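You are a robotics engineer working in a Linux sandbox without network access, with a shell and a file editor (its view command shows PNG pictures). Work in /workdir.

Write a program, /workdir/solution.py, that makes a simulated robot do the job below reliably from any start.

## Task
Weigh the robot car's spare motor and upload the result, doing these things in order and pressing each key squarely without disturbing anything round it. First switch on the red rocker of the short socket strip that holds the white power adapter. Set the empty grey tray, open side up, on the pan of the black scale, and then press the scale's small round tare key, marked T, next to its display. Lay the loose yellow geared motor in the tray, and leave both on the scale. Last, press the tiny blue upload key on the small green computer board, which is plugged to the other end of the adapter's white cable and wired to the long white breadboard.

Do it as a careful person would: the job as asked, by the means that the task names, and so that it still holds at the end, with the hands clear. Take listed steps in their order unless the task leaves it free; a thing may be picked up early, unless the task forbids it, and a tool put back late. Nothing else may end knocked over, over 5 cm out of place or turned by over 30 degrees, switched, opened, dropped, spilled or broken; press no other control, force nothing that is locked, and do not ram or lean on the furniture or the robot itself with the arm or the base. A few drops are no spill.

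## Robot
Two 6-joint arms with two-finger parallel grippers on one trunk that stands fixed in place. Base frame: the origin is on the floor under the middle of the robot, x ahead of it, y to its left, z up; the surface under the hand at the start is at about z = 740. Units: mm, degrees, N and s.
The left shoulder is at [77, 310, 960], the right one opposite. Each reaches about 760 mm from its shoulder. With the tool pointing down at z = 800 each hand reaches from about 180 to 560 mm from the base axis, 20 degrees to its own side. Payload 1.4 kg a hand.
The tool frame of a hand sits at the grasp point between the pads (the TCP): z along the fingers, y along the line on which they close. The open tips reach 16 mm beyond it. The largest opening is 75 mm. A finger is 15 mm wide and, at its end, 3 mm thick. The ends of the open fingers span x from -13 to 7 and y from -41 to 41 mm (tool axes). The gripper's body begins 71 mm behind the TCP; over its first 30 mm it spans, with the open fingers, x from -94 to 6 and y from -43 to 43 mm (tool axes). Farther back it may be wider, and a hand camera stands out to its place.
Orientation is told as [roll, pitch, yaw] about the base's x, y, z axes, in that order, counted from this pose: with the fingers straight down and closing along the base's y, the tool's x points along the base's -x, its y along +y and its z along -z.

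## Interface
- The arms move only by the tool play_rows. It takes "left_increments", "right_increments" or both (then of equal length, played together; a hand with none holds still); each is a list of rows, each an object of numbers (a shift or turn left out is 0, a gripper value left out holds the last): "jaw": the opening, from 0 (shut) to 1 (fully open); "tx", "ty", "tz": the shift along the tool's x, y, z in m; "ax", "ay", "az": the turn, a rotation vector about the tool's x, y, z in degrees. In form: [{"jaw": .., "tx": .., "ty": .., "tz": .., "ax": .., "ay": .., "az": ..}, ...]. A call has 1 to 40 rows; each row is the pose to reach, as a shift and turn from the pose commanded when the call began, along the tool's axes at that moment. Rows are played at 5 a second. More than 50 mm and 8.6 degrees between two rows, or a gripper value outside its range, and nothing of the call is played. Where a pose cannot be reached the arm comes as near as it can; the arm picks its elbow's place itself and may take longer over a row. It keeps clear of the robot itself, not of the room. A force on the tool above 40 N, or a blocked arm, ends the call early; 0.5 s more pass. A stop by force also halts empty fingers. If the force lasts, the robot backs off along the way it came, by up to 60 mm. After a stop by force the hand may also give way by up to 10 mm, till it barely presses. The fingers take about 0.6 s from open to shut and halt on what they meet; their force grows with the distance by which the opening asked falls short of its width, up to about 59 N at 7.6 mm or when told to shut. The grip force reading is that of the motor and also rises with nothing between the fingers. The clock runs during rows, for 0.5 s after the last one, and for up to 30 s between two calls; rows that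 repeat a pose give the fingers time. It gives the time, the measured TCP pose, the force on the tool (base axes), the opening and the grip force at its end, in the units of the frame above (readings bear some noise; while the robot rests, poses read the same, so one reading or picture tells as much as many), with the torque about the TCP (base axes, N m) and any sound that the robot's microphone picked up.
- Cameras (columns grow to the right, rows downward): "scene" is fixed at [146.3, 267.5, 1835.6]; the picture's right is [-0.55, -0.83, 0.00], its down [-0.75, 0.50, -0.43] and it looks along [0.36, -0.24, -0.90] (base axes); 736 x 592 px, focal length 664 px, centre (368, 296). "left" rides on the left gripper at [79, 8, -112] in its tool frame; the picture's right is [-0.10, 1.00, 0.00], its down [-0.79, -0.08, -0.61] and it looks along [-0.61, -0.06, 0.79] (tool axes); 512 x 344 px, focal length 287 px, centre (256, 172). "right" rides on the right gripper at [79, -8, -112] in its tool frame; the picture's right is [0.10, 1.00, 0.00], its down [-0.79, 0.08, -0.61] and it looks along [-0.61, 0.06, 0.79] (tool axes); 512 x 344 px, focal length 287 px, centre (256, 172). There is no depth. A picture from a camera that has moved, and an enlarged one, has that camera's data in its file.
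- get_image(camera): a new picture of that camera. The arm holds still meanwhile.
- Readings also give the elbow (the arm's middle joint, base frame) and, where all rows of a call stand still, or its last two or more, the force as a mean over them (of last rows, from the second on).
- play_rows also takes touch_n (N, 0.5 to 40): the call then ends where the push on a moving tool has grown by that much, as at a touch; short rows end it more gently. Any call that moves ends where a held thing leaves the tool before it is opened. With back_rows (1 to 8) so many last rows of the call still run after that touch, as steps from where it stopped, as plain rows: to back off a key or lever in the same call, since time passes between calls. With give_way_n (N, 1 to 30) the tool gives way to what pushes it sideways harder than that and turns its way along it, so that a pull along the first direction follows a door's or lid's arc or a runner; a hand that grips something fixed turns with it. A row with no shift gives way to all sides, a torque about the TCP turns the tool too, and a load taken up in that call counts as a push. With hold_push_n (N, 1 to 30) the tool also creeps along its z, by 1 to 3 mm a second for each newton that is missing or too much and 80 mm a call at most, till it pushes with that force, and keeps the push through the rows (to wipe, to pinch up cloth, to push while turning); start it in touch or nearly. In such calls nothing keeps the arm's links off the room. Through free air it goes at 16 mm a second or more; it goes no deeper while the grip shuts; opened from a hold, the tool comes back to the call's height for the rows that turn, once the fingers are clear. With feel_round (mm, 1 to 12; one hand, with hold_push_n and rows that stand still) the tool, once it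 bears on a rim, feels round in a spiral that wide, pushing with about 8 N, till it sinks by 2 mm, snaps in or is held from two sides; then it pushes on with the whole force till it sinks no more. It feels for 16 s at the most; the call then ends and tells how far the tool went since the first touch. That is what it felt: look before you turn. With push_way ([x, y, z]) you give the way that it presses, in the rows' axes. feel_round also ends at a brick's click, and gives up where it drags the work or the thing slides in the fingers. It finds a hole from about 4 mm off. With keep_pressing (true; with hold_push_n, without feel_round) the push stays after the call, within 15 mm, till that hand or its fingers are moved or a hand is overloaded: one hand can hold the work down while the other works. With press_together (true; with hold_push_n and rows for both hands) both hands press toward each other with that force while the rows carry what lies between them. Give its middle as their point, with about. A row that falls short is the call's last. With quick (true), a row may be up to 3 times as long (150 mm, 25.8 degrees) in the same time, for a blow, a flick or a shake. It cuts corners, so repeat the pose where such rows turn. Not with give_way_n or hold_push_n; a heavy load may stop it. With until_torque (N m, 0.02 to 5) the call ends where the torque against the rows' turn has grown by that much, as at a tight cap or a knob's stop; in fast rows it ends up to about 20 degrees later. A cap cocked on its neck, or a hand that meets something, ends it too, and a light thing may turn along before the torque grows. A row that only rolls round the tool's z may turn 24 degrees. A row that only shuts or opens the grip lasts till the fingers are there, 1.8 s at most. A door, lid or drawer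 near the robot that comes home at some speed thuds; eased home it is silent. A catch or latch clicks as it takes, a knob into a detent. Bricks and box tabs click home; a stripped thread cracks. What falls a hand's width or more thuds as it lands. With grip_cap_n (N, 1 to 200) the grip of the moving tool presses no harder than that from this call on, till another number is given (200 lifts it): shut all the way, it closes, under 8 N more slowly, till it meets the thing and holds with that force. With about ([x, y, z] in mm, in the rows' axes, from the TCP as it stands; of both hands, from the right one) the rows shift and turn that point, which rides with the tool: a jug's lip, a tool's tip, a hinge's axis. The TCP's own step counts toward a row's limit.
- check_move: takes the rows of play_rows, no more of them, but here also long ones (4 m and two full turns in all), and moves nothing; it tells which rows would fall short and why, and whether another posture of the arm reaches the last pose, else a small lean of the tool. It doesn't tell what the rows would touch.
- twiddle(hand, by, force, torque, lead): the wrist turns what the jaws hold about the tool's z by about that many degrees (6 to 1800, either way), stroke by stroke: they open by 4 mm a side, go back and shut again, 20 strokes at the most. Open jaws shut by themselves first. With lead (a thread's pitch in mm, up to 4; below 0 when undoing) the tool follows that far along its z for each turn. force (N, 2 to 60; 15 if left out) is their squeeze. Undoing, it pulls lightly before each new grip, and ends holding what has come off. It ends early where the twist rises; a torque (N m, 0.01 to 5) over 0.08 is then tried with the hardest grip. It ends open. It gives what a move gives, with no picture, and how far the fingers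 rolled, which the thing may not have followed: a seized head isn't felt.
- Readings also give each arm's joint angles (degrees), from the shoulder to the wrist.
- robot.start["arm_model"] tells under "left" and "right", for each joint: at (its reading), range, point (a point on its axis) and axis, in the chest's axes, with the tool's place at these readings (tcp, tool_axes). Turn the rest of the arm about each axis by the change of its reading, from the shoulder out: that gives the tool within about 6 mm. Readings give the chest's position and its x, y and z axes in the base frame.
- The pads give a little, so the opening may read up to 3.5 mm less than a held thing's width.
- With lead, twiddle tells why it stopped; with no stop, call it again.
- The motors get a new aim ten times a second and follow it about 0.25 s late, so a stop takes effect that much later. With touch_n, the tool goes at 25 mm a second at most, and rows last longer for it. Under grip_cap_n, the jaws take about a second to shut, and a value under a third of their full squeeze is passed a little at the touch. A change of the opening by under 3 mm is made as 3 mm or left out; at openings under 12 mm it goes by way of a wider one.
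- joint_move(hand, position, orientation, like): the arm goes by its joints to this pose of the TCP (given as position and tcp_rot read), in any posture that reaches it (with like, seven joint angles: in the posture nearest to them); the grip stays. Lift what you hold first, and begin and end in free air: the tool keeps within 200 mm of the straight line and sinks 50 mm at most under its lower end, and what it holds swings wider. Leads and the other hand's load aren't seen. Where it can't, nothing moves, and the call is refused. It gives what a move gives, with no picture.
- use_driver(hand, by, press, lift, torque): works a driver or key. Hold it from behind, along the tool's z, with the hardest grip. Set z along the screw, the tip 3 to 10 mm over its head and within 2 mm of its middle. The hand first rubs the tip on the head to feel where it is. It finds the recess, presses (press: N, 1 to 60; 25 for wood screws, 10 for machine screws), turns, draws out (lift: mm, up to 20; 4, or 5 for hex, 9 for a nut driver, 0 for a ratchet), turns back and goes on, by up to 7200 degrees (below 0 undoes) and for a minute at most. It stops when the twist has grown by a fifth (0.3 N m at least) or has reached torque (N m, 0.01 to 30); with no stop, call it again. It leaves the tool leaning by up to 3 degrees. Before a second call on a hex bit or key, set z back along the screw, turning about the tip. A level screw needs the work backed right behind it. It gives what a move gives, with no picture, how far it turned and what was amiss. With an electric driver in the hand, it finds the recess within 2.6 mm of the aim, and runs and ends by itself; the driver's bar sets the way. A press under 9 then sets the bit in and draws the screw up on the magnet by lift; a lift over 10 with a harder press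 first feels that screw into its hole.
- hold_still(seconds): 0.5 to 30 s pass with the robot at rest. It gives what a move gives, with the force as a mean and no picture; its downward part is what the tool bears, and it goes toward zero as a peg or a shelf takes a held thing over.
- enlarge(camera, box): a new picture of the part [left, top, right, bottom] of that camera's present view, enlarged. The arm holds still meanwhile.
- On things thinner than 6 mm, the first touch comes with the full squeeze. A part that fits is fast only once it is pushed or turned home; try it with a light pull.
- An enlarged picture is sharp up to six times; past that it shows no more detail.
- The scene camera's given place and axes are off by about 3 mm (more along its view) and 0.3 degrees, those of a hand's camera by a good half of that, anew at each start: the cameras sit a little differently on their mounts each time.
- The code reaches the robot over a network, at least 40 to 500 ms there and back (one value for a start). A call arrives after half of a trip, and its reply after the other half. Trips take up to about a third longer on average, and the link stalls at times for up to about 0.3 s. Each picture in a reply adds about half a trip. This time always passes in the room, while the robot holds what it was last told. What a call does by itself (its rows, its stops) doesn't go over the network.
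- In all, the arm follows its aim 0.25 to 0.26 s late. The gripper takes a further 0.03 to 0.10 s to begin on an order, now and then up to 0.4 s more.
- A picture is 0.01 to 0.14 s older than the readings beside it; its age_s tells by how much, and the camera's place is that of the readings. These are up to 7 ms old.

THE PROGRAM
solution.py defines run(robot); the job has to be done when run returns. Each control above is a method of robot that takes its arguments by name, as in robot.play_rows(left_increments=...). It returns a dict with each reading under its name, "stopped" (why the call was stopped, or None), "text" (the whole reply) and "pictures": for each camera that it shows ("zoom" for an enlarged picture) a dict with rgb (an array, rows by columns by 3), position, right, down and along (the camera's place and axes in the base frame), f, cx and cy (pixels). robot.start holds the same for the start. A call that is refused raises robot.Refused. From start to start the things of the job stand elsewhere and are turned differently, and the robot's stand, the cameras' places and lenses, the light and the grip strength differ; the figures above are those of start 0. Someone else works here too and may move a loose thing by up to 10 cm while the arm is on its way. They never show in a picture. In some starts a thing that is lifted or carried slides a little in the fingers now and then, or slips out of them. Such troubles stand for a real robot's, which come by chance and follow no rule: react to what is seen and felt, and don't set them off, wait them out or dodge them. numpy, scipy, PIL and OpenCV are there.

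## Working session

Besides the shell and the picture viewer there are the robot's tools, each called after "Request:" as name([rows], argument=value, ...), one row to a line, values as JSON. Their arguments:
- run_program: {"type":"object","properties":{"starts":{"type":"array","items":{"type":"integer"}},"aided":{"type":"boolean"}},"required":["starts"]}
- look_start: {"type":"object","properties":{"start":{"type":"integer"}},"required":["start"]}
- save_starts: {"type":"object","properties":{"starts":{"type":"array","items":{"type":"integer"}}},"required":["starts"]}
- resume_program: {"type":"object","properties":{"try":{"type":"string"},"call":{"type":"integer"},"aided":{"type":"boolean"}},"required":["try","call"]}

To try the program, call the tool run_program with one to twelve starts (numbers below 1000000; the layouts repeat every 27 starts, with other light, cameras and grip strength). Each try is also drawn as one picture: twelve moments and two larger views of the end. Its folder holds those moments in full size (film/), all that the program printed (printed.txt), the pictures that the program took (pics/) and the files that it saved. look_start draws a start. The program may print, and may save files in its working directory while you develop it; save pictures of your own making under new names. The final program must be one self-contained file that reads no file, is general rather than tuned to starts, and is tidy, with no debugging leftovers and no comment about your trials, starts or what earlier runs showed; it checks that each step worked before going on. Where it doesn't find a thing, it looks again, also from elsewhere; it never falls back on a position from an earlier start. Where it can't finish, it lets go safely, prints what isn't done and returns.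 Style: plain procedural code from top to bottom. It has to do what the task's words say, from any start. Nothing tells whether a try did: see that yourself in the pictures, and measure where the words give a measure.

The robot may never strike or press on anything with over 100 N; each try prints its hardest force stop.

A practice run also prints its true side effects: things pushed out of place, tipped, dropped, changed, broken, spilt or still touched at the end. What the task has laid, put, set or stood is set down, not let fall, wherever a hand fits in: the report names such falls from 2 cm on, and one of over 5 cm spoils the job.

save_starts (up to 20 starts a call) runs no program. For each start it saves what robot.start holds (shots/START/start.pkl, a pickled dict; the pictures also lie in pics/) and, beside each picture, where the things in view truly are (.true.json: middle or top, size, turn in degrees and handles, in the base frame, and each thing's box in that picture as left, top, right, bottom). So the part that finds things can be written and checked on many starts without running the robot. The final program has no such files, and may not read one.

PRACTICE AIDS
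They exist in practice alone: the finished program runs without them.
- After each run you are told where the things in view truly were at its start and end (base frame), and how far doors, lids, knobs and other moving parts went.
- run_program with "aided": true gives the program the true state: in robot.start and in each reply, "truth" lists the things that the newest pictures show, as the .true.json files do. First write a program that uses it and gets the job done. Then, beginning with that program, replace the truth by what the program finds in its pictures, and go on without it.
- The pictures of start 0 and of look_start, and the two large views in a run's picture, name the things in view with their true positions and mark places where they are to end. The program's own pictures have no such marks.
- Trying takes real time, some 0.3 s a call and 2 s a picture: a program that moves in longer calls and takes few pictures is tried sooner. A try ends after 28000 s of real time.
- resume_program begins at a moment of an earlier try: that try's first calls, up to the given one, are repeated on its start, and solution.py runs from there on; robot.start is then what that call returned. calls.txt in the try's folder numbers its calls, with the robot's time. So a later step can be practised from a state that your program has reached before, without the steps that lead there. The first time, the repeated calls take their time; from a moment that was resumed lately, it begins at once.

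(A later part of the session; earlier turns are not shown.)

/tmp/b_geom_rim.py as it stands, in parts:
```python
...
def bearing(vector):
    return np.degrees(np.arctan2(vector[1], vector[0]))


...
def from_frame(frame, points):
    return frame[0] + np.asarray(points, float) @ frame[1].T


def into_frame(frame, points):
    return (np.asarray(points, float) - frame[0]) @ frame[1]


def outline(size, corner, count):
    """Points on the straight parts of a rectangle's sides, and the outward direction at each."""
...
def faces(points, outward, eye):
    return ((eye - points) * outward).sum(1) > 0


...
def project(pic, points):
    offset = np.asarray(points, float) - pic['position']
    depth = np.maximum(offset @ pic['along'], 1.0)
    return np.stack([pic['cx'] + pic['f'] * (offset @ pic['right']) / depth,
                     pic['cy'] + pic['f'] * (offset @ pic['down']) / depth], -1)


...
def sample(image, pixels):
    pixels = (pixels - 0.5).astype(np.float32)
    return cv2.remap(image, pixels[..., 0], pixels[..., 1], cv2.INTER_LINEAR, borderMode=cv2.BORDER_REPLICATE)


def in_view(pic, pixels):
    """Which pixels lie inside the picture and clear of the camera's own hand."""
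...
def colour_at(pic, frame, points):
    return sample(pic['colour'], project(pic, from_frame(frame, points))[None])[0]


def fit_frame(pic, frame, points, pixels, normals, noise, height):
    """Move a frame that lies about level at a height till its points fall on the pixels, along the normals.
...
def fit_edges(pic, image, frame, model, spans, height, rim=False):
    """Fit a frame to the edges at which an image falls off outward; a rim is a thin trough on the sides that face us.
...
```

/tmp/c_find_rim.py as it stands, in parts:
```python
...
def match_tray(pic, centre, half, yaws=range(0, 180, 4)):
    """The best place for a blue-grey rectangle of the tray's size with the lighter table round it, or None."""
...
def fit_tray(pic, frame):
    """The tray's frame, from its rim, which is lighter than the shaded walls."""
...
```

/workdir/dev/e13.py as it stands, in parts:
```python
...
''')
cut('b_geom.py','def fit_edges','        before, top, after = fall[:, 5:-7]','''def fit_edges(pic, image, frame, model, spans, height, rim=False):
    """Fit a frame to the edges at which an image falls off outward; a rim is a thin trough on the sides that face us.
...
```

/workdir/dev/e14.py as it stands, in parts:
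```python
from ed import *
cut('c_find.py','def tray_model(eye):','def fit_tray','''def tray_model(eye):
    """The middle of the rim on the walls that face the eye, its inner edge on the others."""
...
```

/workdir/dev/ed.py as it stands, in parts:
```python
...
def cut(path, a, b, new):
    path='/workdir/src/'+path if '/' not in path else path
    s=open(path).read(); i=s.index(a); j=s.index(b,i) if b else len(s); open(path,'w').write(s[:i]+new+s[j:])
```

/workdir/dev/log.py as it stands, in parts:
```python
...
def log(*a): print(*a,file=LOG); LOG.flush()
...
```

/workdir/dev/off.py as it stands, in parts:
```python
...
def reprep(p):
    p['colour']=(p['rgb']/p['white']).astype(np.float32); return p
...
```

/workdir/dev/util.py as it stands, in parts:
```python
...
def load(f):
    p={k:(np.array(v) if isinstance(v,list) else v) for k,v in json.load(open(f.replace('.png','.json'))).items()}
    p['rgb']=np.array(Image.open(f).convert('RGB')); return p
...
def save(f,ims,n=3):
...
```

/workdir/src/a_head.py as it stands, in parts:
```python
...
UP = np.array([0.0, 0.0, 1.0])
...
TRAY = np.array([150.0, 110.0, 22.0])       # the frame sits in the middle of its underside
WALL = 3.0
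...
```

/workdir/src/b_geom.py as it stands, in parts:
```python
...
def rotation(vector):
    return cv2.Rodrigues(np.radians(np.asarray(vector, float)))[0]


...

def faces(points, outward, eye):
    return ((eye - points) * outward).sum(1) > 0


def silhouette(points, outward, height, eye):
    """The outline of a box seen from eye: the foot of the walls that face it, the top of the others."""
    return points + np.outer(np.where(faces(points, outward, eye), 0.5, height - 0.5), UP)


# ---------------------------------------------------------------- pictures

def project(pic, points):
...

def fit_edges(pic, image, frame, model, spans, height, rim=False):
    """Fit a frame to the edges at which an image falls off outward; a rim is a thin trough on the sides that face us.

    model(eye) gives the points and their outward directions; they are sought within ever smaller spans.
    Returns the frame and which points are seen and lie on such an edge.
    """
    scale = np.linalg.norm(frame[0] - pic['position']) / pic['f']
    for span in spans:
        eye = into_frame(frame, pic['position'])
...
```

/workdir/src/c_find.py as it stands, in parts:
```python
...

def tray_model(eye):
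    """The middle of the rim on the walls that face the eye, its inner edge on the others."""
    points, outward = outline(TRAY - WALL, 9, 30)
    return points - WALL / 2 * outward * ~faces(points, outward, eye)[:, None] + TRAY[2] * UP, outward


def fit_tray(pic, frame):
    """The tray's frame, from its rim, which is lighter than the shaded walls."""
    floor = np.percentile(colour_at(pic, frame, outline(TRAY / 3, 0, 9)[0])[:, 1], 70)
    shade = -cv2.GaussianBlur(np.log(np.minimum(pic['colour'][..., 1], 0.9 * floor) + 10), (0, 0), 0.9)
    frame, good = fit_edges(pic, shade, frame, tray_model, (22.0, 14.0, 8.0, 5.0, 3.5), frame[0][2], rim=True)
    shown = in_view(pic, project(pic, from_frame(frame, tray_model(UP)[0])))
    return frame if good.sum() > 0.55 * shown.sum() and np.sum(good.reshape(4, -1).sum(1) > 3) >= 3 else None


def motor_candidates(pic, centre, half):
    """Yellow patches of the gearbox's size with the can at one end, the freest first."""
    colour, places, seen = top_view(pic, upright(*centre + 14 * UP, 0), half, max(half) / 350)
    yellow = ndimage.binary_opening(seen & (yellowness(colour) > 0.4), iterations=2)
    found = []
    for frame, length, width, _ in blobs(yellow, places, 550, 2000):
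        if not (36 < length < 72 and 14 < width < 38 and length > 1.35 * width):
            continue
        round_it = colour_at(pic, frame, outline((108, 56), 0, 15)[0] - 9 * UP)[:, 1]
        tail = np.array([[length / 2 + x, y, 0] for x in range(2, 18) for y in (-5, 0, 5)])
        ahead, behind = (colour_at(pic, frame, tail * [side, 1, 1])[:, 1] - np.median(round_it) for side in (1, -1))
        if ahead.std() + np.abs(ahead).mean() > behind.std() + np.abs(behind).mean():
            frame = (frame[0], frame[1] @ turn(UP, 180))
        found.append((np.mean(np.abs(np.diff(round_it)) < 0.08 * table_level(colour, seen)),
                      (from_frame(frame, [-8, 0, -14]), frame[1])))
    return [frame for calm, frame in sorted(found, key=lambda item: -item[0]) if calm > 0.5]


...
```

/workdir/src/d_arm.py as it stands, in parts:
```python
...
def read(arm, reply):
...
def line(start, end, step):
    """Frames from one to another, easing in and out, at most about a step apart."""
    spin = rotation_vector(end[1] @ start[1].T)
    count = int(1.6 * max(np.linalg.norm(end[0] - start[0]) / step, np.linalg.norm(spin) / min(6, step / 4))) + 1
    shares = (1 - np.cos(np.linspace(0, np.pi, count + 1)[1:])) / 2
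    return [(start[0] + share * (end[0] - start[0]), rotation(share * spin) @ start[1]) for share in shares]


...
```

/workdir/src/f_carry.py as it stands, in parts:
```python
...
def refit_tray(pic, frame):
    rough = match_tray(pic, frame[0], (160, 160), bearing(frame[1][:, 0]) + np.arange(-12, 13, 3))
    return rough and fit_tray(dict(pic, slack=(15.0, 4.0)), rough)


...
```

```bash
cd /workdir && cat dev/log.py dev/lg.sh dev/sm.sh dev/pv.py dev/ed.py dev/off.py dev/t36.py dev/t37.py dev/t38.py dev/t29.py; ls runs | tr '\n' ' '
```

```text
# ---- dev logging
import pickle, time as _t
np.set_printoptions(precision=1,suppress=True,linewidth=220)
LOG=open('log.txt','w'); REF={'p':np.zeros(3)}; PICS=[]
def log(*a): print(*a,file=LOG); LOG.flush()
_read=read
def read(arm,reply):
    _read(arm,reply); h=arm['hand']
    ex=[l for l in reply['text'].split('\n') if l and not l.startswith(('left','right','chest','time'))]
    arm['ex']=ex
_play=play
def play(arm,aims,jaw=None):
    import inspect
    try: _play(arm,aims,jaw)
    finally:
        r=arm['reply']; h=arm['hand']
        log('%.1f'%r['time_s'],h[0],'/'.join(f.function for f in inspect.stack()[1:5] if f.function not in('follow','<module>'))[:28],len(aims),pose_of(arm)[0]-REF['p'],'lead',np.array2string(arm['aim']-arm['joints'],precision=2),'F',np.array(r[h+'_force']),'o',arm['opening'],' '.join(arm['ex'])[:150])
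_sight=sight
def sight(arm,frame,*a):
    c=_sight(arm,frame,*a); log('  sight',None if c is None else round(c,1),'error',arm['error'].ravel(),'tip rel',pose_of(arm)[0]-frame[0]); PICS[-1]['frame']=frame; return c
_pm=plan_move
def plan_move(arm,start,*a):
    t=_t.time(); p=_pm(arm,start,*a); log('  plan',start[0],'%.0f'%bearing(start[1][:,0]),p and ('hold',p[0][0],'y',p[0][1][:,1],'z',p[0][1][:,2],'goal',p[1][0],'%.0f'%bearing(p[1][1][:,0]),'spin %.0f'%p[2]),'%.1fs'%(_t.time()-t)); return p
_hp=hand_picture
def hand_picture(arm,centre=None,radius=None):
    p=_hp(arm,centre,radius); PICS.append({k:v for k,v in p.items() if k not in('colour','owner')}|dict(white=arm['white'],centre=centre,cam=arm['hand'],pose=pose_of(arm))); log('  pic',len(PICS)-1); return p
_sp=scene_picture
def scene_picture(scene,centre=None,radius=None):
    p=_sp(scene,centre,radius); PICS.append({k:v for k,v in p.items() if k not in('colour','owner')}|dict(white=scene['white'],centre=centre,cam='scene')); log('  scenepic',len(PICS)-1); return p
_lower=lower
def lower(arm,place,lowest,*a):
    REF['p']=place.copy(); log('  lower to',place,'tilt %.0f'%np.degrees(np.arccos(-pose_of(arm)[1][2,2])),'q',arm['joints']); r=_lower(arm,place,lowest,*a); log('  LOWERED',r,pose_of(arm)[0]-place)
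    if CONTACT_PICS: hand_picture(arm,place,45)
    return r
CONTACT_PICS=True
_travel=travel
def travel(arm,pose):
    REF['p']=np.zeros(3); _travel(arm,pose); log('%.1f'%arm['reply']['time_s'],arm['hand'][0],'travel',pose_of(arm)[0],arm['joints'],'lead',np.array2string(arm['aim']-arm['joints'],precision=2),' '.join(arm['ex'])[:150])
_search=search
def search(arms,pic,name,*a):
    f=_search(arms,pic,name,*a); log('  FOUND',name,f[0],'%.0f'%bearing(f[1][:,0])); return f
_cal=calibrate
def calibrate(arm,spots):
    _cal(arm,spots); log('  TIP',arm['hand'],arm['tip'])
_ns=try_step
def try_step(arms,scene,pic,step):
    log('STEP',step)
    try: return _ns(arms,scene,pic,step)
    except Exception as e: log('TROUBLE',repr(e)); raise
_run=run
def run(robot):
    try: _run(robot)
    finally: pickle.dump(PICS,open('pics.pkl','wb'))
#!/bin/bash
sed 's/glide\///; s/   */ /g; s/array//g; s/\[ /[/g; s/\/run\/run//; s/\/run//; s/lower\/lower/lower/; s/ o 0.0//; s/\/try_step.* \([0-9]* \[\)\(.*lead\)/ \1\2/' /workdir/runs/$1/log.txt | cut -c1-${2:-170}
#!/bin/bash
# short summary of a run
/workdir/dev/lg.sh $1 240 | grep "STEP\|sight \|plan\|LOWERED\|TROUBLE\|TIP\|set_jaw/grip\|FOUND ${2:-zzz}" | sed 's/lead \[[^]]*\]//; s/ error \[/ [/; s/tip rel.*//; s/.*set_jaw\/grip.* o /grip /; s/LOWERED/L/; s/ sight/s/; s/(.hold., //; s/[()\x27,]//g' | cut -c1-150 | tr '\n' '|' | sed 's/STEP/\nSTEP/g; s/  */ /g'; echo
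import pickle,sys,glob,cv2,numpy as np
from util import save
ims=[]
for a in sys.argv[2:]:
    d,idx=a.split(':'); P=pickle.load(open(glob.glob(f'../runs/{d}*/pics.pkl')[0] if '_' not in d else f'../runs/{d}/pics.pkl','rb'))
    for i in idx.split(','):
        im=P[int(i)]['rgb'].copy(); im=cv2.resize(im,(im.shape[1]*344//im.shape[0],344),interpolation=cv2.INTER_AREA); cv2.putText(im,f'{d} {i}',(4,14),0,.5,(255,0,255),1); ims.append(im)
save('a.png',ims,int(sys.argv[1]))
def sub(path, old, new, count=1):
    path='/workdir/src/'+path if '/' not in path else path
    s=open(path).read(); assert old in s, (path, old); open(path,'w').write(s.replace(old,new,count))
def cut(path, a, b, new):
    path='/workdir/src/'+path if '/' not in path else path
    s=open(path).read(); i=s.index(a); j=s.index(b,i) if b else len(s); open(path,'w').write(s[:i]+new+s[j:])
import pickle,glob,json,sys,time
for f in sorted(glob.glob('/workdir/src/[a-y]_*.py')): exec(open(f).read())
np.set_printoptions(precision=1,suppress=True,linewidth=220)
class R: pass
def arms(n):
    r=R(); r.start=pickle.load(open(f'/workdir/shots/{n}/start.pkl','rb')); return make_arm(r,'left'),make_arm(r,'right')
def yaw(f): return bearing(f[1][:,0])
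def reprep(p):
    p['colour']=(p['rgb']/p['white']).astype(np.float32); return p
def pics(d): return [reprep(p) for p in pickle.load(open(glob.glob(f'/workdir/runs/{d}*/pics.pkl')[0],'rb'))]
exec(open('/workdir/dev/off.py').read())
import re
from util import save
views=[]
for r in sorted(glob.glob('../runs/02[4-9]*')):
    L=open(r+'/log.txt').read().split('\n'); P=None; k=0
    for a,b in zip(L,L[1:]):
        if re.search(r' r glide/(approach/)?move_tray',a) and b.startswith('  pic'):
            k+=1
            if k>(9 if r.endswith('029_start4') else 3): continue
            P=P or pics(r.split('/')[-1]); views.append((r.split('/')[-1].replace('_start',':')+':'+b.split()[1],P[int(b.split()[1])]))
pickle.dump([(n,{k:v for k,v in p.items() if k!='colour'}) for n,p in views],open('/tmp/trays.pkl','wb')); print(len(views))
exec(open('/workdir/dev/off.py').read())
from util import save
views=[(n,reprep(p)) for n,p in pickle.load(open('/tmp/trays.pkl','rb'))]
def outer(eye):
    points, outward = outline(TRAY, 9, 30)
    return points + TRAY[2] * UP, outward
def chroma(pic,frame):
    blue=blueness(cv2.GaussianBlur(pic['colour'],(0,0),1.2))
    blue=np.log((cv2.GaussianBlur(pic['colour'],(0,0),1.2)[...,2]+3)/(cv2.GaussianBlur(pic['colour'],(0,0),1.2)[...,0]+3))
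    floor=np.median(sample(blue,project(pic,from_frame(frame,outline(TRAY/2,0,20)[0]))[None]))
    blue=np.clip(blue,floor-0.085,floor)
    return fit_edges(pic,blue,frame,outer,(22.,14.,8.,5.),frame[0][2])
ims=[]
for n,p in views:
    fr=p['frame']; p=dict(p,slack=(15.,4.))
    rough=match_tray(p, fr[0], (160, 160), bearing(fr[1][:, 0]) + np.arange(-12, 13, 3))
    if rough is None: print(n,'no rough'); continue
    old=fit_tray(p,rough); g,good=chroma(p,rough)
    shown=in_view(p, project(p, from_frame(g, outer(0)[0])))
    tip=p['pose'][0]; d=(into_frame(g,tip)-into_frame(old,tip)) if old else None
    if d is None or np.linalg.norm(d)>5 or good.sum()<0.7*shown.sum():
        print(len(ims),n,d,good.reshape(4,-1).sum(1),'%.2f'%(good.sum()/shown.sum()))
        im=p['rgb'].copy()
        for q,k in zip(project(p,from_frame(g,outer(UP)[0])),good): cv2.circle(im,(int((q[0]-.5)*16),int((q[1]-.5)*16)),14,(0,255,0) if k else (255,0,0),-1,cv2.LINE_AA,4)
        cv2.putText(im,str(len(ims)),(104,14),0,.5,(255,0,255),1); ims.append(im[:210,60:440])
    else: print('.',end='')
save('a.png',ims[:24],4)
exec(open('/workdir/dev/off.py').read())
from util import save
views=[(n,reprep(p)) for n,p in pickle.load(open('/tmp/trays.pkl','rb')) if not n.startswith('028:24:4')]
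def outer(eye):
    points, outward = outline(TRAY, 9, 30)
    return points + np.outer(np.where(faces(points, outward, eye), 0.5, 1) * TRAY[2], UP), outward
def parts(pic,frame):
    soft=cv2.GaussianBlur(pic['colour'],(0,0),1.5)
    blue=np.log((soft[...,2]+3)/(soft[...,0]+3))
    px=project(pic,from_frame(frame,outline(TRAY/2,0,20)[0]))[None]
    fb=np.median(sample(blue,px)); floor=np.percentile(colour_at(pic, frame, outline(TRAY / 3, 0, 9)[0])[:, 1], 70)
    return blue,fb,floor
def seq(pic,frame):
    blue,fb,floor=parts(pic,frame); h=frame[0][2]
    frame=fit_edges(pic,np.clip(blue,fb-0.085,fb-0.025),frame,outer,(22.,14.,8.),h)[0]
    shade = -cv2.GaussianBlur(np.log(np.minimum(pic['colour'][..., 1], 0.9 * floor) + 10), (0, 0), 0.9)
    return fit_edges(pic, shade, frame, tray_model, (7.0, 5.0, 3.5), h, rim=True)
def mask(pic,frame):
    blue,fb,floor=parts(pic,frame); h=frame[0][2]
    w=np.clip((fb-0.05-blue)/0.03,0,1); g=np.minimum(pic['colour'][..., 1], 0.9 * floor)
    shade = -cv2.GaussianBlur(np.log(g+w*(0.9*floor-g) + 10), (0, 0), 0.9).astype(np.float32)
    return fit_edges(pic, shade, frame, tray_model, (22.,14.,8.0, 5.0, 3.5), h, rim=True)
rng=np.random.default_rng(0)
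ims=[]
for n,p in views:
    fr=p['frame']; p=dict(p,slack=(15.,4.))
    rough=match_tray(p, fr[0], (160, 160), bearing(fr[1][:, 0]) + np.arange(-12, 13, 3))
    if rough is None: print(n,'no rough'); continue
    old=fit_tray(p,rough); tip=p['pose'][0]; out=[]
    for fn in (seq,mask):
        g,good=fn(p,rough)
        shown=in_view(p, project(p, from_frame(g, outer(UP)[0])))
        out.append((into_frame(g,tip)-into_frame(old or fr,tip),good.reshape(4,-1).sum(1),round(good.sum()/shown.sum(),2),g,good))
    if old is None or max(np.linalg.norm(o[0]) for o in out)>3.5 or min(o[2] for o in out)<0.7:
        print(len(ims),n,old is not None,*out[0][:3],'|',*out[1][:3])
        im=p['rgb'].copy(); g,good=out[0][3:]
        for q,k in zip(project(p,from_frame(g,tray_model(into_frame(g,p['position']))[0])),good): cv2.circle(im,(int((q[0]-.5)*16),int((q[1]-.5)*16)),14,(0,255,0) if k else (255,0,0),-1,cv2.LINE_AA,4)
        cv2.putText(im,str(len(ims)),(104,14),0,.5,(255,0,255),1); ims.append(im[:210,60:440])
save('a.png',ims[:16],4)
exec(open('off.py').read())
from util import save
ims=[]
for d in sys.argv[1:]:
  for i,p in enumerate(pics(d)):
    if p['cam']=='scene' or 'frame' not in p or abs(p['opening']-40)>2: continue
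    fr=p['frame']; c=motor_candidates(p,fr[0],(70,70)); im=p['rgb'].copy(); g=None
    if c:
        f,good=fit_edges(dict(p,slack=(10.0,1.5)),yellowness(p['colour']),c[0],motor_model,(16.,8.0,4.0,2.0,1.5),c[0][0][2]); g=good.reshape(4,-1).mean(1)
        pts=motor_model(into_frame(f,p['position']))[0]
        for q,ok in zip(project(p,from_frame(f,pts)),good): cv2.circle(im,tuple(np.round(q).astype(int)),1,(0,0,255) if ok else (255,0,0),-1)
    print(d,i,len(c),c and (c[0][0]-fr[0],'%.0f'%wrap(yaw(c[0])-yaw(fr))),g, c and f[0]-fr[0])
    if len(ims)<6: ims.append(im)
save('a.png',ims,3)
003_start4 004_start4 005_start4 006_start0 006_start6 006_start8 007_start0 007_start11 007_start13 007_start25 007_start28 007_start9 008_start28 009_start28 010_start9 011_start9 012_start9 013_start9 014_start1 014_start2 014_start9 015_start1 015_start2 016_start1 016_start16 016_start26 016_start28 016_start3 017_start28 018_start28 019_start28 020_start28 021_start1 021_start28 021_start3 022_start16 023_start14 024_start1 024_start14 024_start16 024_start28 025_start14 025_start28 026_start10 026_start12 026_start15 026_start20 026_start5 026_start7 027_start17 027_start18 027_start19 027_start21 027_start22 027_start23 028_start24 029_start0 029_start4 029_start8 
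```

```bash
cd /workdir/dev && python3 pv.py 3 029_start4:10,11,12,13,14,22 && python3 t38.py 2>&1 | head -30; cp a.png b.png; python3 pv.py 3 029_start4:10,11,12,13,14,22
```

```text
024:1:10 no rough
0 025:14:13 True [0.1 5.5 1.7] [21 19 14 22] 0.89 | [0.1 5.6 1.7] [21 19 14 21] 0.88
1 026:5:14 True [ 0. -0. -0.] [15 30 22  0] 0.96 | [-3.  -7.3 -5.3] [14 16 22  0] 0.79
2 026:7:10 True [-0.  0. -0.] [18 22 11 30] 0.91 | [ 0.8  1.6 -7.9] [18 26 12 30] 0.97
027:17:13 no rough
3 027:19:11 True [ 0. -0. -0.] [29 13 17 27] 0.96 | [  3.3 -10.7   0.5] [28 13 16 13] 0.77
4 027:19:12 True [-0.  0.  0.] [30 20 17 28] 0.96 | [  4.1 -11.9  -0.3] [29 13 17 18] 0.81
5 029:4:10 True [-13.    2.6  13.6] [ 6 30 30 14] 0.77 | [-5.   0.8  5.5] [ 4 30 30 13] 0.83
6 029:4:11 True [-20.    6.5  16.7] [ 5 30 30 15] 0.75 | [-9.5  2.5  9.1] [13 30 29 15] 0.82
7 029:4:12 True [-0.8 -1.2 -0.4] [12 30 29 13] 0.83 | [-11.8   2.9   9. ] [13 30 30 15] 0.83
8 029:4:13 False [-13.5  23.3   1.3] [20  0  0  2] 0.45 | [-19.   14.8  -5.5] [20  0  0  5] 0.5
9 029:4:14 True [-24.   10.2   4.9] [17 30 30  9] 0.82 | [-24.2  10.2   4.6] [22 30 30 10] 0.88
10 029:4:15 True [-14.6  -1.7  15.9] [22 30 30  2] 0.76 | [-16.1  -1.1  11.7] [21 30 30 12] 0.84
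11 029:4:16 True [-14.2  -3.2  17.3] [21 30 30  0] 0.75 | [-22.1  -1.2  11.3] [20 30 30 11] 0.88
12 029:4:18 False [-0.1 -0.1 -2.9] [ 7 30 30  7] 0.67 | [ 7.1 -0.2 -5.8] [22 30 29  1] 0.75
13 029:8:11 True [ 0.3  2.5 -2.6] [30 13 15 24] 0.99 | [-0.  0.  0.] [30 13 15 24] 0.99
```

View /workdir/dev/a.png

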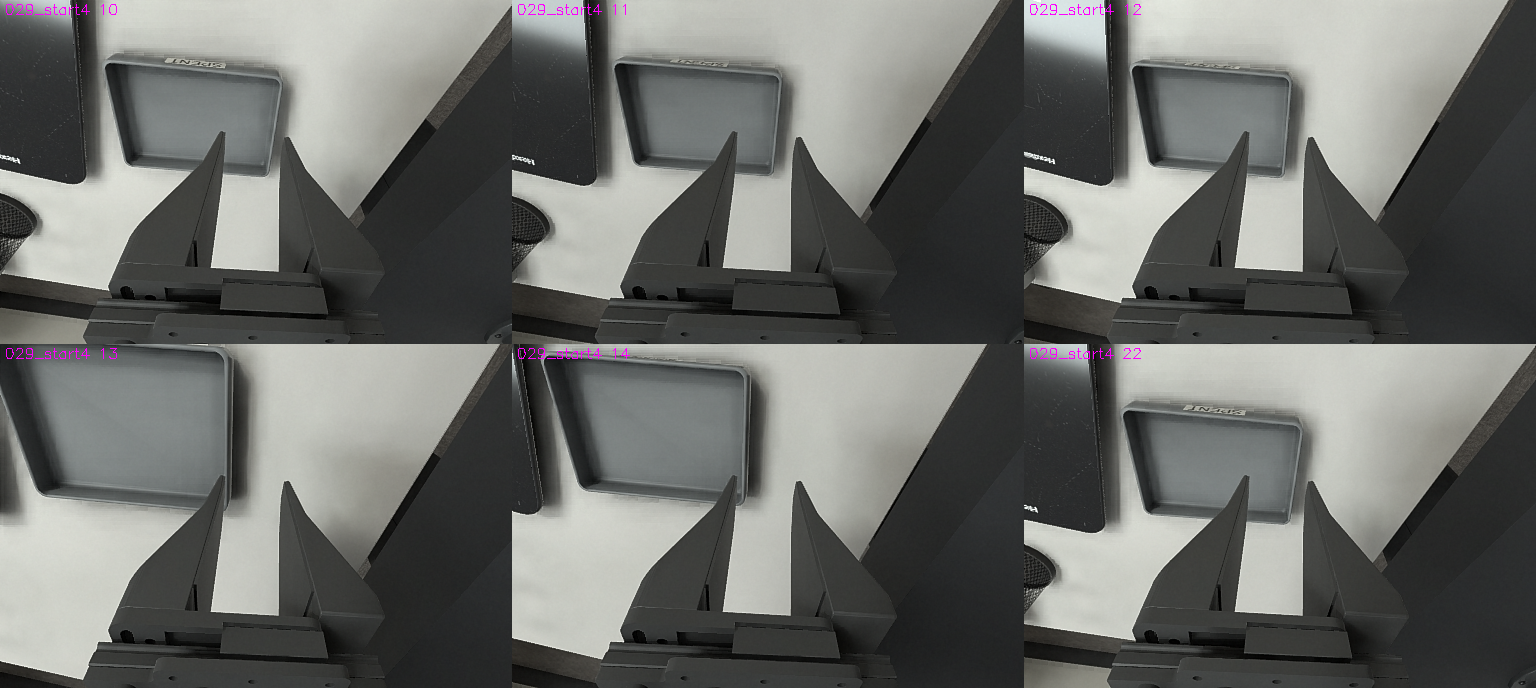

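```bash
cd /workdir/dev && cat > t39.py <<'EOF'
exec(open('/workdir/dev/off.py').read())
from util import save
import matplotlib; matplotlib.use('Agg')
import matplotlib.pyplot as plt
views=dict((n,reprep(p)) for n,p in pickle.load(open('/tmp/trays.pkl','rb')))
def outer(eye):
    points, outward = outline(TRAY, 9, 30)
    return points + TRAY[2] * UP, outward
def chroma(pic,frame):
    soft=cv2.GaussianBlur(pic['colour'],(0,0),1.2)
    blue=np.log((soft[...,2]+3)/(soft[...,0]+3))
    floor=np.median(sample(blue,project(pic,from_frame(frame,outline(TRAY/2,0,20)[0]))[None]))
    return fit_edges(pic,np.clip(blue,floor-0.085,floor),frame,outer,(22.,14.,8.,5.),frame[0][2])[0]
names=['029:4:10','029:4:14','027:19:11','026:5:14','026:7:10','025:14:13']
fig,ax=plt.subplots(len(names),4,figsize=(16,13))
for i,n in enumerate(names):
    p=dict(views[n],slack=(15.,4.)); fr=p['frame']
    rough=match_tray(p, fr[0], (160, 160), bearing(fr[1][:, 0]) + np.arange(-12, 13, 3))
    g=chroma(p,rough) if n.startswith('029:4') else fit_tray(p,rough)
    pts,out=outline(TRAY-WALL,15,30); pts=pts+TRAY[2]*UP; s=np.linspace(-25,25,101)
    px=project(p,from_frame(g,pts[:,None]+s[:,None]*out[:,None])); c=sample(p['colour'],px); v=in_view(p,px).all(1)
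    fa=faces(pts,out,into_frame(g,p['position']))
    for k in range(4):
        m=v[30*k:30*k+30]; a=ax[i,k]
        if m.sum()<3: continue
        cc=np.median(c[30*k:30*k+30][m],0); a.plot(s,np.log(cc[:,1]/200),'k'); a.plot(s,8*np.log(cc[:,2]/cc[:,0])-1,'b'); a.axvline(0,c='r',lw=.5); a.set_title(n+' side %d %s'%(k,'facing' if fa[30*k] else ''),fontsize=9); a.set_ylim(-2,.5); a.grid()
plt.tight_layout(); plt.savefig('a.png',dpi=80)
EOF
python3 t39.py
```

```text
Traceback (most recent call last):
  File "/workdir/dev/t39.py", line 3, in <module>
    import matplotlib; matplotlib.use('Agg')
    ^^^^^^^^^^^^^^^^^
ModuleNotFoundError: No module named 'matplotlib'
```

View /workdir/dev/a.png

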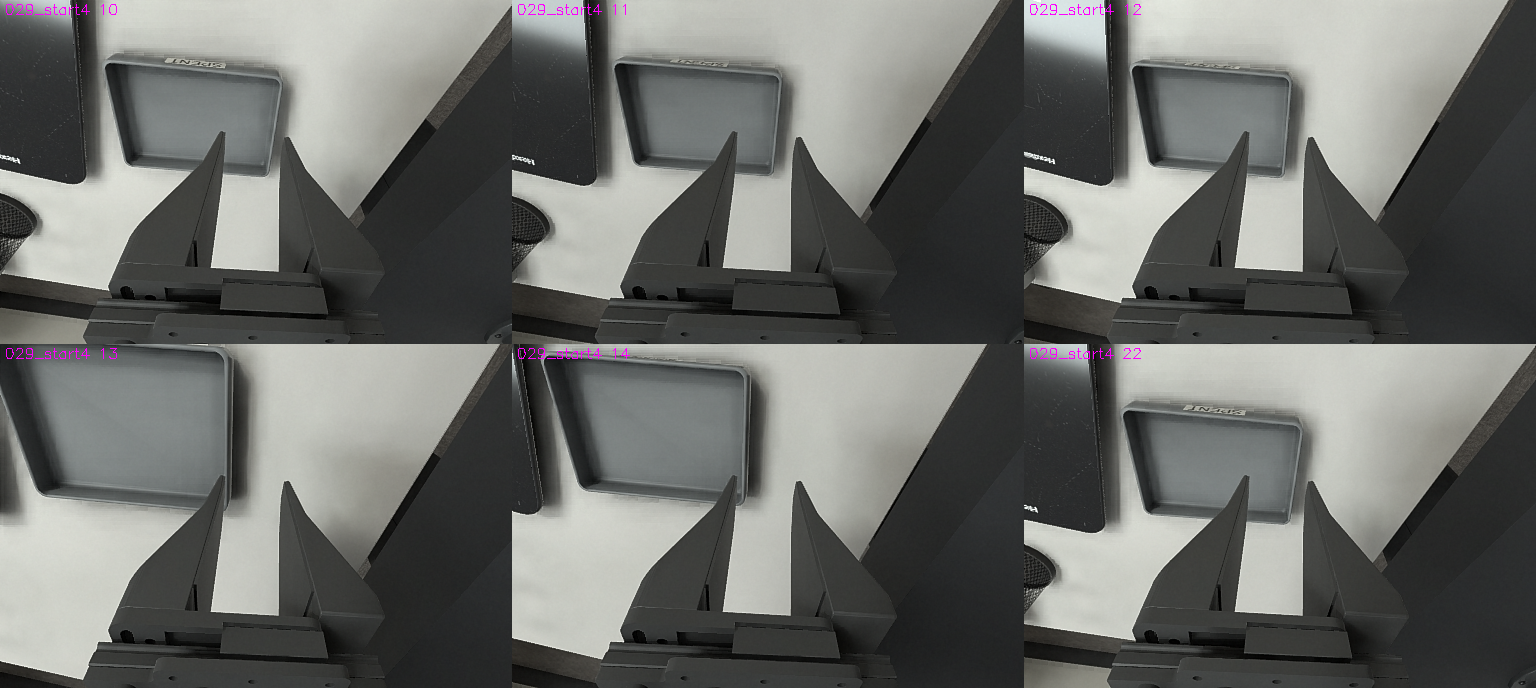

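```bash
cd /workdir/dev && python3 - <<'EOF'
s=open('t39.py').read()
s=s.replace("import matplotlib; matplotlib.use('Agg')\nimport matplotlib.pyplot as plt\n","")
s=s.replace("fig,ax=plt.subplots(len(names),4,figsize=(16,13))","ims=[]")
i=s.index("        m=v[30*k")
s=s[:i]+'''        m=v[30*k:30*k+30]; im=np.full((160,303,3),255,np.uint8); ims.append(im)
        if m.sum()<3: continue
        cc=np.median(c[30*k:30*k+30][m],0)
        for y,col in ((np.log(cc[:,1]/200),(0,0,0)),(8*np.log(cc[:,2]/cc[:,0])-1,(0,0,255))):
            cv2.polylines(im,[np.c_[np.arange(101)*3,(0.5-y)*64].astype(np.int32)],False,col,1,cv2.LINE_AA)
        cv2.line(im,(150,0),(150,160),(255,0,0),1); cv2.rectangle(im,(0,0),(302,159),(128,128,128),1)
        cv2.putText(im,n+' %d %s'%(k,'facing' if fa[30*k] else ''),(3,12),0,.4,(0,100,0),1)
save('a.png',ims,4)
'''
open('t39.py','w').write(s)
EOF
python3 t39.py
```

```text
(no output)
```

View /workdir/dev/a.png

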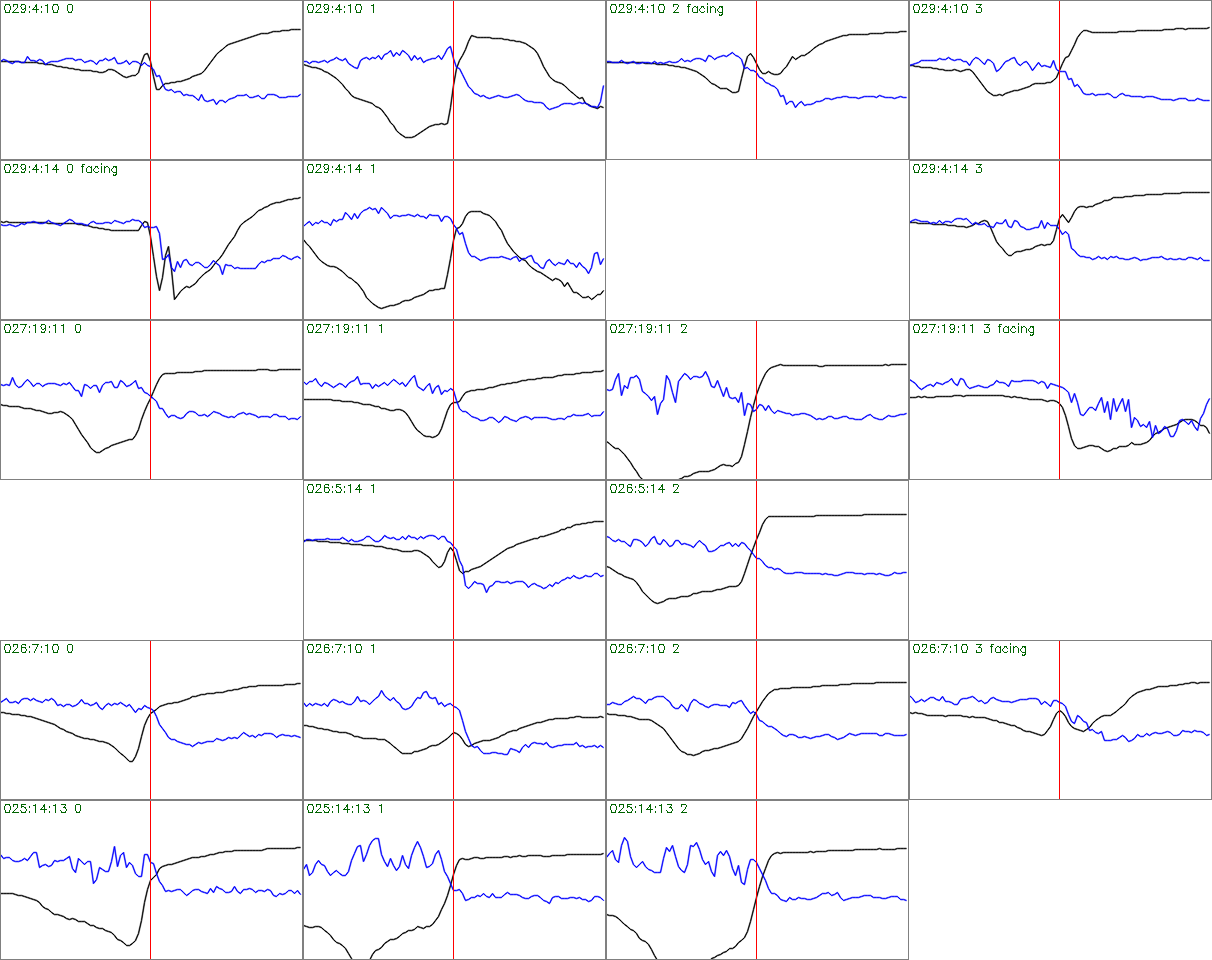

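```bash
cd /workdir/dev && cat > t40.py <<'EOF'
exec(open('/workdir/dev/off.py').read())
from util import save
views=[(n,reprep(p)) for n,p in pickle.load(open('/tmp/trays.pkl','rb')) if not n.startswith('028:24:4')]
CLIP=float(sys.argv[1]); FLOOR=float(sys.argv[2]); ADD=float(sys.argv[3])
def rim_model(eye):
    points, outward = outline(TRAY - WALL, 9, 30)
    return points + TRAY[2] * UP, outward
def slope(profiles, blur):
    return ndimage.gaussian_filter1d(profiles, blur, 1, 1, mode='nearest', truncate=6)
def falls(profiles, blur, step): return -slope(profiles, blur)
def rim(profiles, blur, step):
    def at(v, mm): return ndimage.shift(v,(0,-mm/step),order=1,mode='nearest')
    rise=slope(profiles[...,0],blur)/step
    blue=ndimage.uniform_filter1d(profiles[...,1],5,0)
    drop=-at(slope(blue,3/step),1.5)/step
    return (np.maximum(at(rise,-1.5),0)+np.maximum(-at(rise,1.5),0)+ADD)*np.clip(drop/0.006,FLOOR,1.5)
def fit_edges2(pic, image, frame, model, spans, height, strength=falls):
    scale = np.linalg.norm(frame[0] - pic['position']) / pic['f']
    for span in spans:
        eye = into_frame(frame, pic['position'])
        points, outward = model(eye)
        steps = np.linspace(-1.3, 1.3, 53) * span
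        pixels = project(pic, from_frame(frame, points[:, None] + steps[:, None] * outward[:, None]))
        blur = max(1.0, 0.8 * scale / (steps[1] - steps[0]))
        fall = strength(sample(image, pixels), blur, steps[1]-steps[0])
        before, top, after = fall[:, 5:-7], fall[:, 6:-6], fall[:, 7:-5]
        peaks = (top >= np.maximum(before, after)) & (top >= top.max(1, keepdims=True))
        rows, peak = np.arange(len(points)), peaks.argmax(1)
        before, top, after = before[rows, peak], top[rows, peak], after[rows, peak]
        shift = np.clip(0.5 * (after - before) / np.maximum(2 * top - before - after, 1e-9), -0.5, 0.5)
        found = pixels[rows, peak + 6] + shift[:, None] * (pixels[rows, peak + 7] - pixels[rows, peak + 6])
        good = in_view(pic, pixels[:, 6:-6]).all(1) & peaks.any(1)
        if good.any():
            good &= top > 0.2 * np.percentile(top[good], 80)
        if good.sum() < 12:
            return frame, np.zeros_like(good)
        tangent = project(pic, from_frame(frame, points + np.cross(UP, outward))) - pixels[:, 26]
        normals = tangent[:, ::-1] * [1, -1] / np.linalg.norm(tangent, axis=1)[:, None]
        noise = max(span / 5, scale)
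        frame, misfit = fit_frame(pic, frame, points[good], found[good], normals[good], noise, height)
    good[good] = np.abs(misfit) < 1.7 * noise
    return frame, good
def new(pic,frame):
    floor=np.percentile(colour_at(pic, frame, outline(TRAY / 3, 0, 9)[0])[:, 1], 70)
    soft=np.log(cv2.GaussianBlur(pic['colour'],(0,0),0.9)+10)
    im=np.dstack([np.minimum(soft[...,1],np.log(CLIP*floor+10)),soft[...,2]-soft[...,0]]).astype(np.float32)
    return fit_edges2(pic,im,frame,rim_model,(22.,14.,8.,5.),frame[0][2],rim)
ims=[]; D=[]; G=[]
for n,p in views:
    fr=p['frame']; p=dict(p,slack=(15.,4.))
    rough=match_tray(p, fr[0], (160, 160), bearing(fr[1][:, 0]) + np.arange(-12, 13, 3))
    if rough is None: continue
    old=fit_tray(p,rough); tip=p['pose'][0]
    g,good=new(p,rough)
    shown=in_view(p, project(p, from_frame(g, rim_model(UP)[0])))
    d=into_frame(g,tip)-into_frame(old or fr,tip); sh=good.sum()/shown.sum(); G.append(sh)
    if not n.startswith('029:4'): D.append(d)
    if old is None or np.linalg.norm(d)>4 or sh<0.7 or n.startswith('029:4'):
        print(len(ims),n,old is not None,d,good.reshape(4,-1).sum(1),'%.2f'%sh)
        im=p['rgb'].copy()
        for q,k in zip(project(p,from_frame(g,rim_model(0)[0])),good): cv2.circle(im,(int((q[0]-.5)*16),int((q[1]-.5)*16)),14,(0,255,0) if k else (255,0,0),-1,cv2.LINE_AA,4)
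        cv2.putText(im,str(len(ims)),(104,14),0,.5,(255,0,255),1); ims.append(im[:210,:380])
print('mean',np.mean(D,0),'sd',np.std(D,0),'share',np.percentile(G,[0,10,50]).round(2)*100)
save('a.png',ims[:16],4)
EOF
python3 t40.py 1.15 0.1 0.02
```

```text
0 025:14:13 True [0.4 6.3 1.9] [15 17 13 25] 0.78
1 026:20:10 True [ 3.5  0.8 -2.8] [30 16 30 10] 0.98
2 026:20:11 True [ 3.6  0.8 -3. ] [30 17 30 12] 0.99
3 029:4:10 True [-13.7   3.3  13.4] [18 30 30 15] 0.88
4 029:4:11 True [-20.9   7.3  16.9] [30 30 30 15] 0.99
5 029:4:12 True [-24.4   8.5  15.8] [30 30 30 15] 0.99
6 029:4:13 False [-19.4  14.7  -4.8] [18  0  0 21] 0.76
7 029:4:14 True [-25.5  11.1   1.9] [22 30 30 23] 0.98
8 029:4:15 True [-25.4   1.5   3. ] [21 30 30 21] 0.99
9 029:4:16 True [-22.9  -0.5   9.8] [21 30 27 22] 0.96
10 029:4:17 True [-1.4  1.1 -3.2] [19 30 30 21] 0.99
11 029:4:18 False [-0.9  0.7 -3.7] [30 30 26 19] 0.95
mean [ 0.5  0.1 -0.2] sd [0.8 1.  0.8] share [76. 86. 97.]
```

View /workdir/dev/a.png

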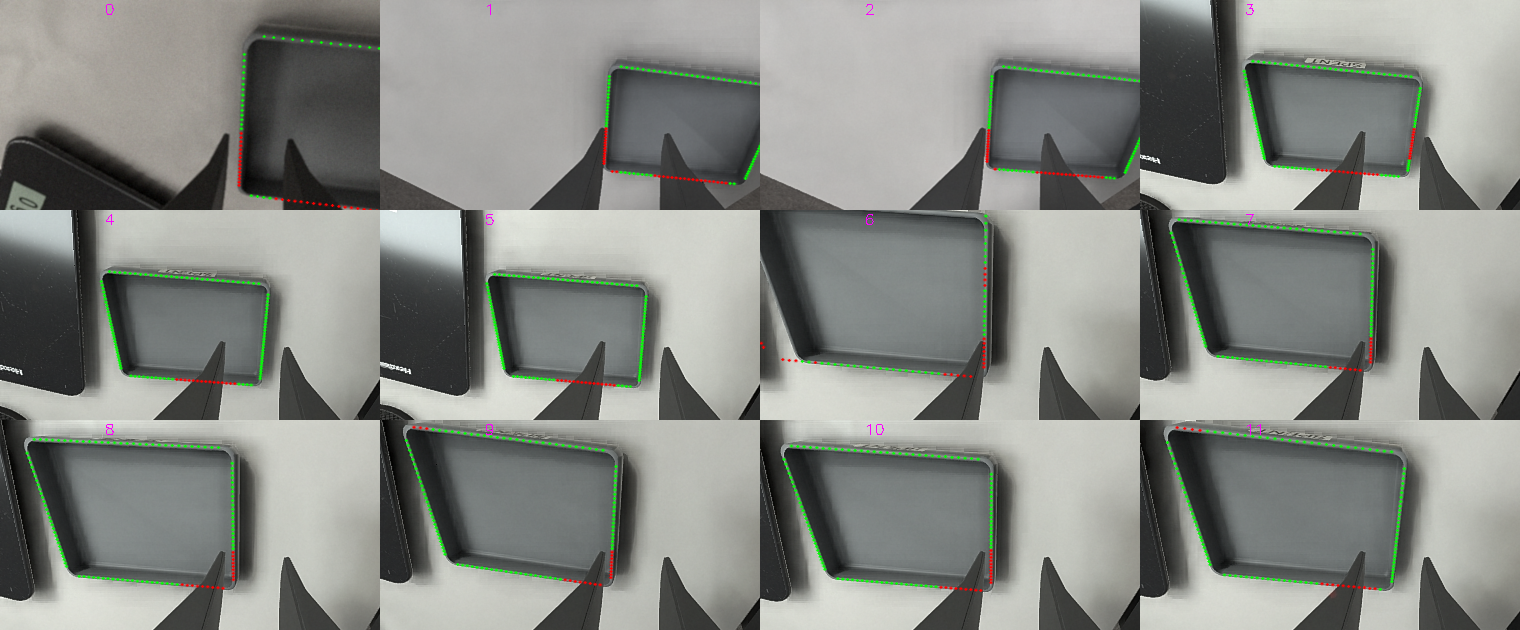

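```bash
cd /workdir/dev && cat > e19.py <<'EOF'
from ed import *
cut('b_geom.py','def fit_edges(','        before, top, after = fall','''def falling(profiles, blur, step):
    """How steeply profiles fall at each sample, per mm, once blurred over so many mm."""
    return -ndimage.gaussian_filter1d(profiles, max(blur / step, 1.0), 1, 1, mode='nearest', truncate=6) / step


def fit_edges(pic, image, frame, model, spans, height, strength=falling):
    """Fit a frame to the edges in an image: by default, those at which it falls off outward.

    model(eye) gives the points and their outward directions; they are sought within ever smaller spans.
    Returns the frame and which points are seen and lie on such an edge.
    """
    scale = np.linalg.norm(frame[0] - pic['position']) / pic['f']
    for span in spans:
        points, outward = model(into_frame(frame, pic['position']))
        steps = np.linspace(-1.3, 1.3, 53) * span
        pixels = project(pic, from_frame(frame, points[:, None] + steps[:, None] * outward[:, None]))
        fall = strength(sample(image, pixels), 0.8 * scale, steps[1] - steps[0])
''')
cut('b_geom.py','def faces(','# ---------------------------------------------------------------- pictures','''def silhouette(points, outward, height, eye):
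    """The outline of a box seen from eye: the foot of the walls that face it, the top of the others."""
    facing = ((eye - points) * outward).sum(1) > 0
    return points + np.outer(np.where(facing, 0.5, height - 0.5), UP)


''')
cut('c_find.py','def tray_model(','def motor_candidates(','''def tray_model(eye):
    points, outward = outline(TRAY - WALL, 9, 30)
    return points + TRAY[2] * UP, outward


def rim_strength(profiles, blur, step):
    """High where a strip is lighter than what lies beside it and the tray's blue ends: a shadow's edge has no blue."""
    def at_edge(values, side):
        return ndimage.shift(values, (0, -side * WALL / 2 / step), order=1, mode='nearest')

    light = falling(profiles[..., 0], blur, step)
    blue = falling(ndimage.uniform_filter1d(profiles[..., 1], 5, 0), 3.0, step)
    strip = np.maximum(-at_edge(light, -1), 0) + np.maximum(at_edge(light, 1), 0)
    return (strip + 0.02) * np.clip(at_edge(blue, 1) / 0.006, 0.1, 1.5)


def fit_tray(pic, frame):
    """The tray's frame, from its rim."""
    floor = np.percentile(colour_at(pic, frame, outline(TRAY / 3, 0, 9)[0])[:, 1], 70)
    red, green, blue = cv2.split(np.log(cv2.GaussianBlur(pic['colour'], (0, 0), 0.9) + 10))
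    image = cv2.merge([np.minimum(green, np.float32(np.log(1.15 * floor + 10))), blue - red])
    frame, good = fit_edges(pic, image, frame, tray_model, (22.0, 14.0, 8.0, 5.0), frame[0][2], rim_strength)
    shown = in_view(pic, project(pic, from_frame(frame, tray_model(UP)[0])))
    return frame if good.sum() > 0.55 * shown.sum() and np.sum(good.reshape(4, -1).sum(1) > 3) >= 3 else None


''')
EOF
python3 e19.py && cat > t41.py <<'EOF'
exec(open('/workdir/dev/off.py').read())
views=[(n,reprep(p)) for n,p in pickle.load(open('/tmp/trays.pkl','rb'))]
rng=np.random.default_rng(0); bad=0; tot=0
for n,p in views:
    fr=p['frame']; ref=refit_tray(p,fr); tip=p['pose'][0]
    if ref is None: print(n,'None'); continue
    for k in range(4):
        # wrong camera pose: shift and turn
        q=dict(p); Rm=rotation(rng.normal(0,2,3)); q['position']=tip+Rm@(p['position']-tip)+rng.normal(0,[8,8,8])
        for a in('right','down','along'): q[a]=Rm@p[a]
        tq=tip+(q['position']-tip-Rm@(p['position']-tip))
        g=refit_tray(q,fr); tot+=1
        if g is None: print(n,k,'none'); continue
        d=into_frame(g,tq)-into_frame(ref,tip)
        if np.linalg.norm(d)>7: print(n,k,d); bad+=1
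print(bad,tot)
EOF
python3 t41.py
```

```text
024:1:10 None
024:28:11 1 none
024:28:11 3 [25.1 -1.1 14.2]
026:10:13 2 none
026:10:13 3 none
026:15:12 0 none
026:15:12 2 none
026:5:12 0 [23.1 -0.9 11.1]
027:17:13 None
027:19:13 0 none
027:19:13 3 none
028:24:40 None
028:24:41 None
028:24:42 None
029:4:13 None
029:4:14 1 none
029:4:16 0 none
2 244
```

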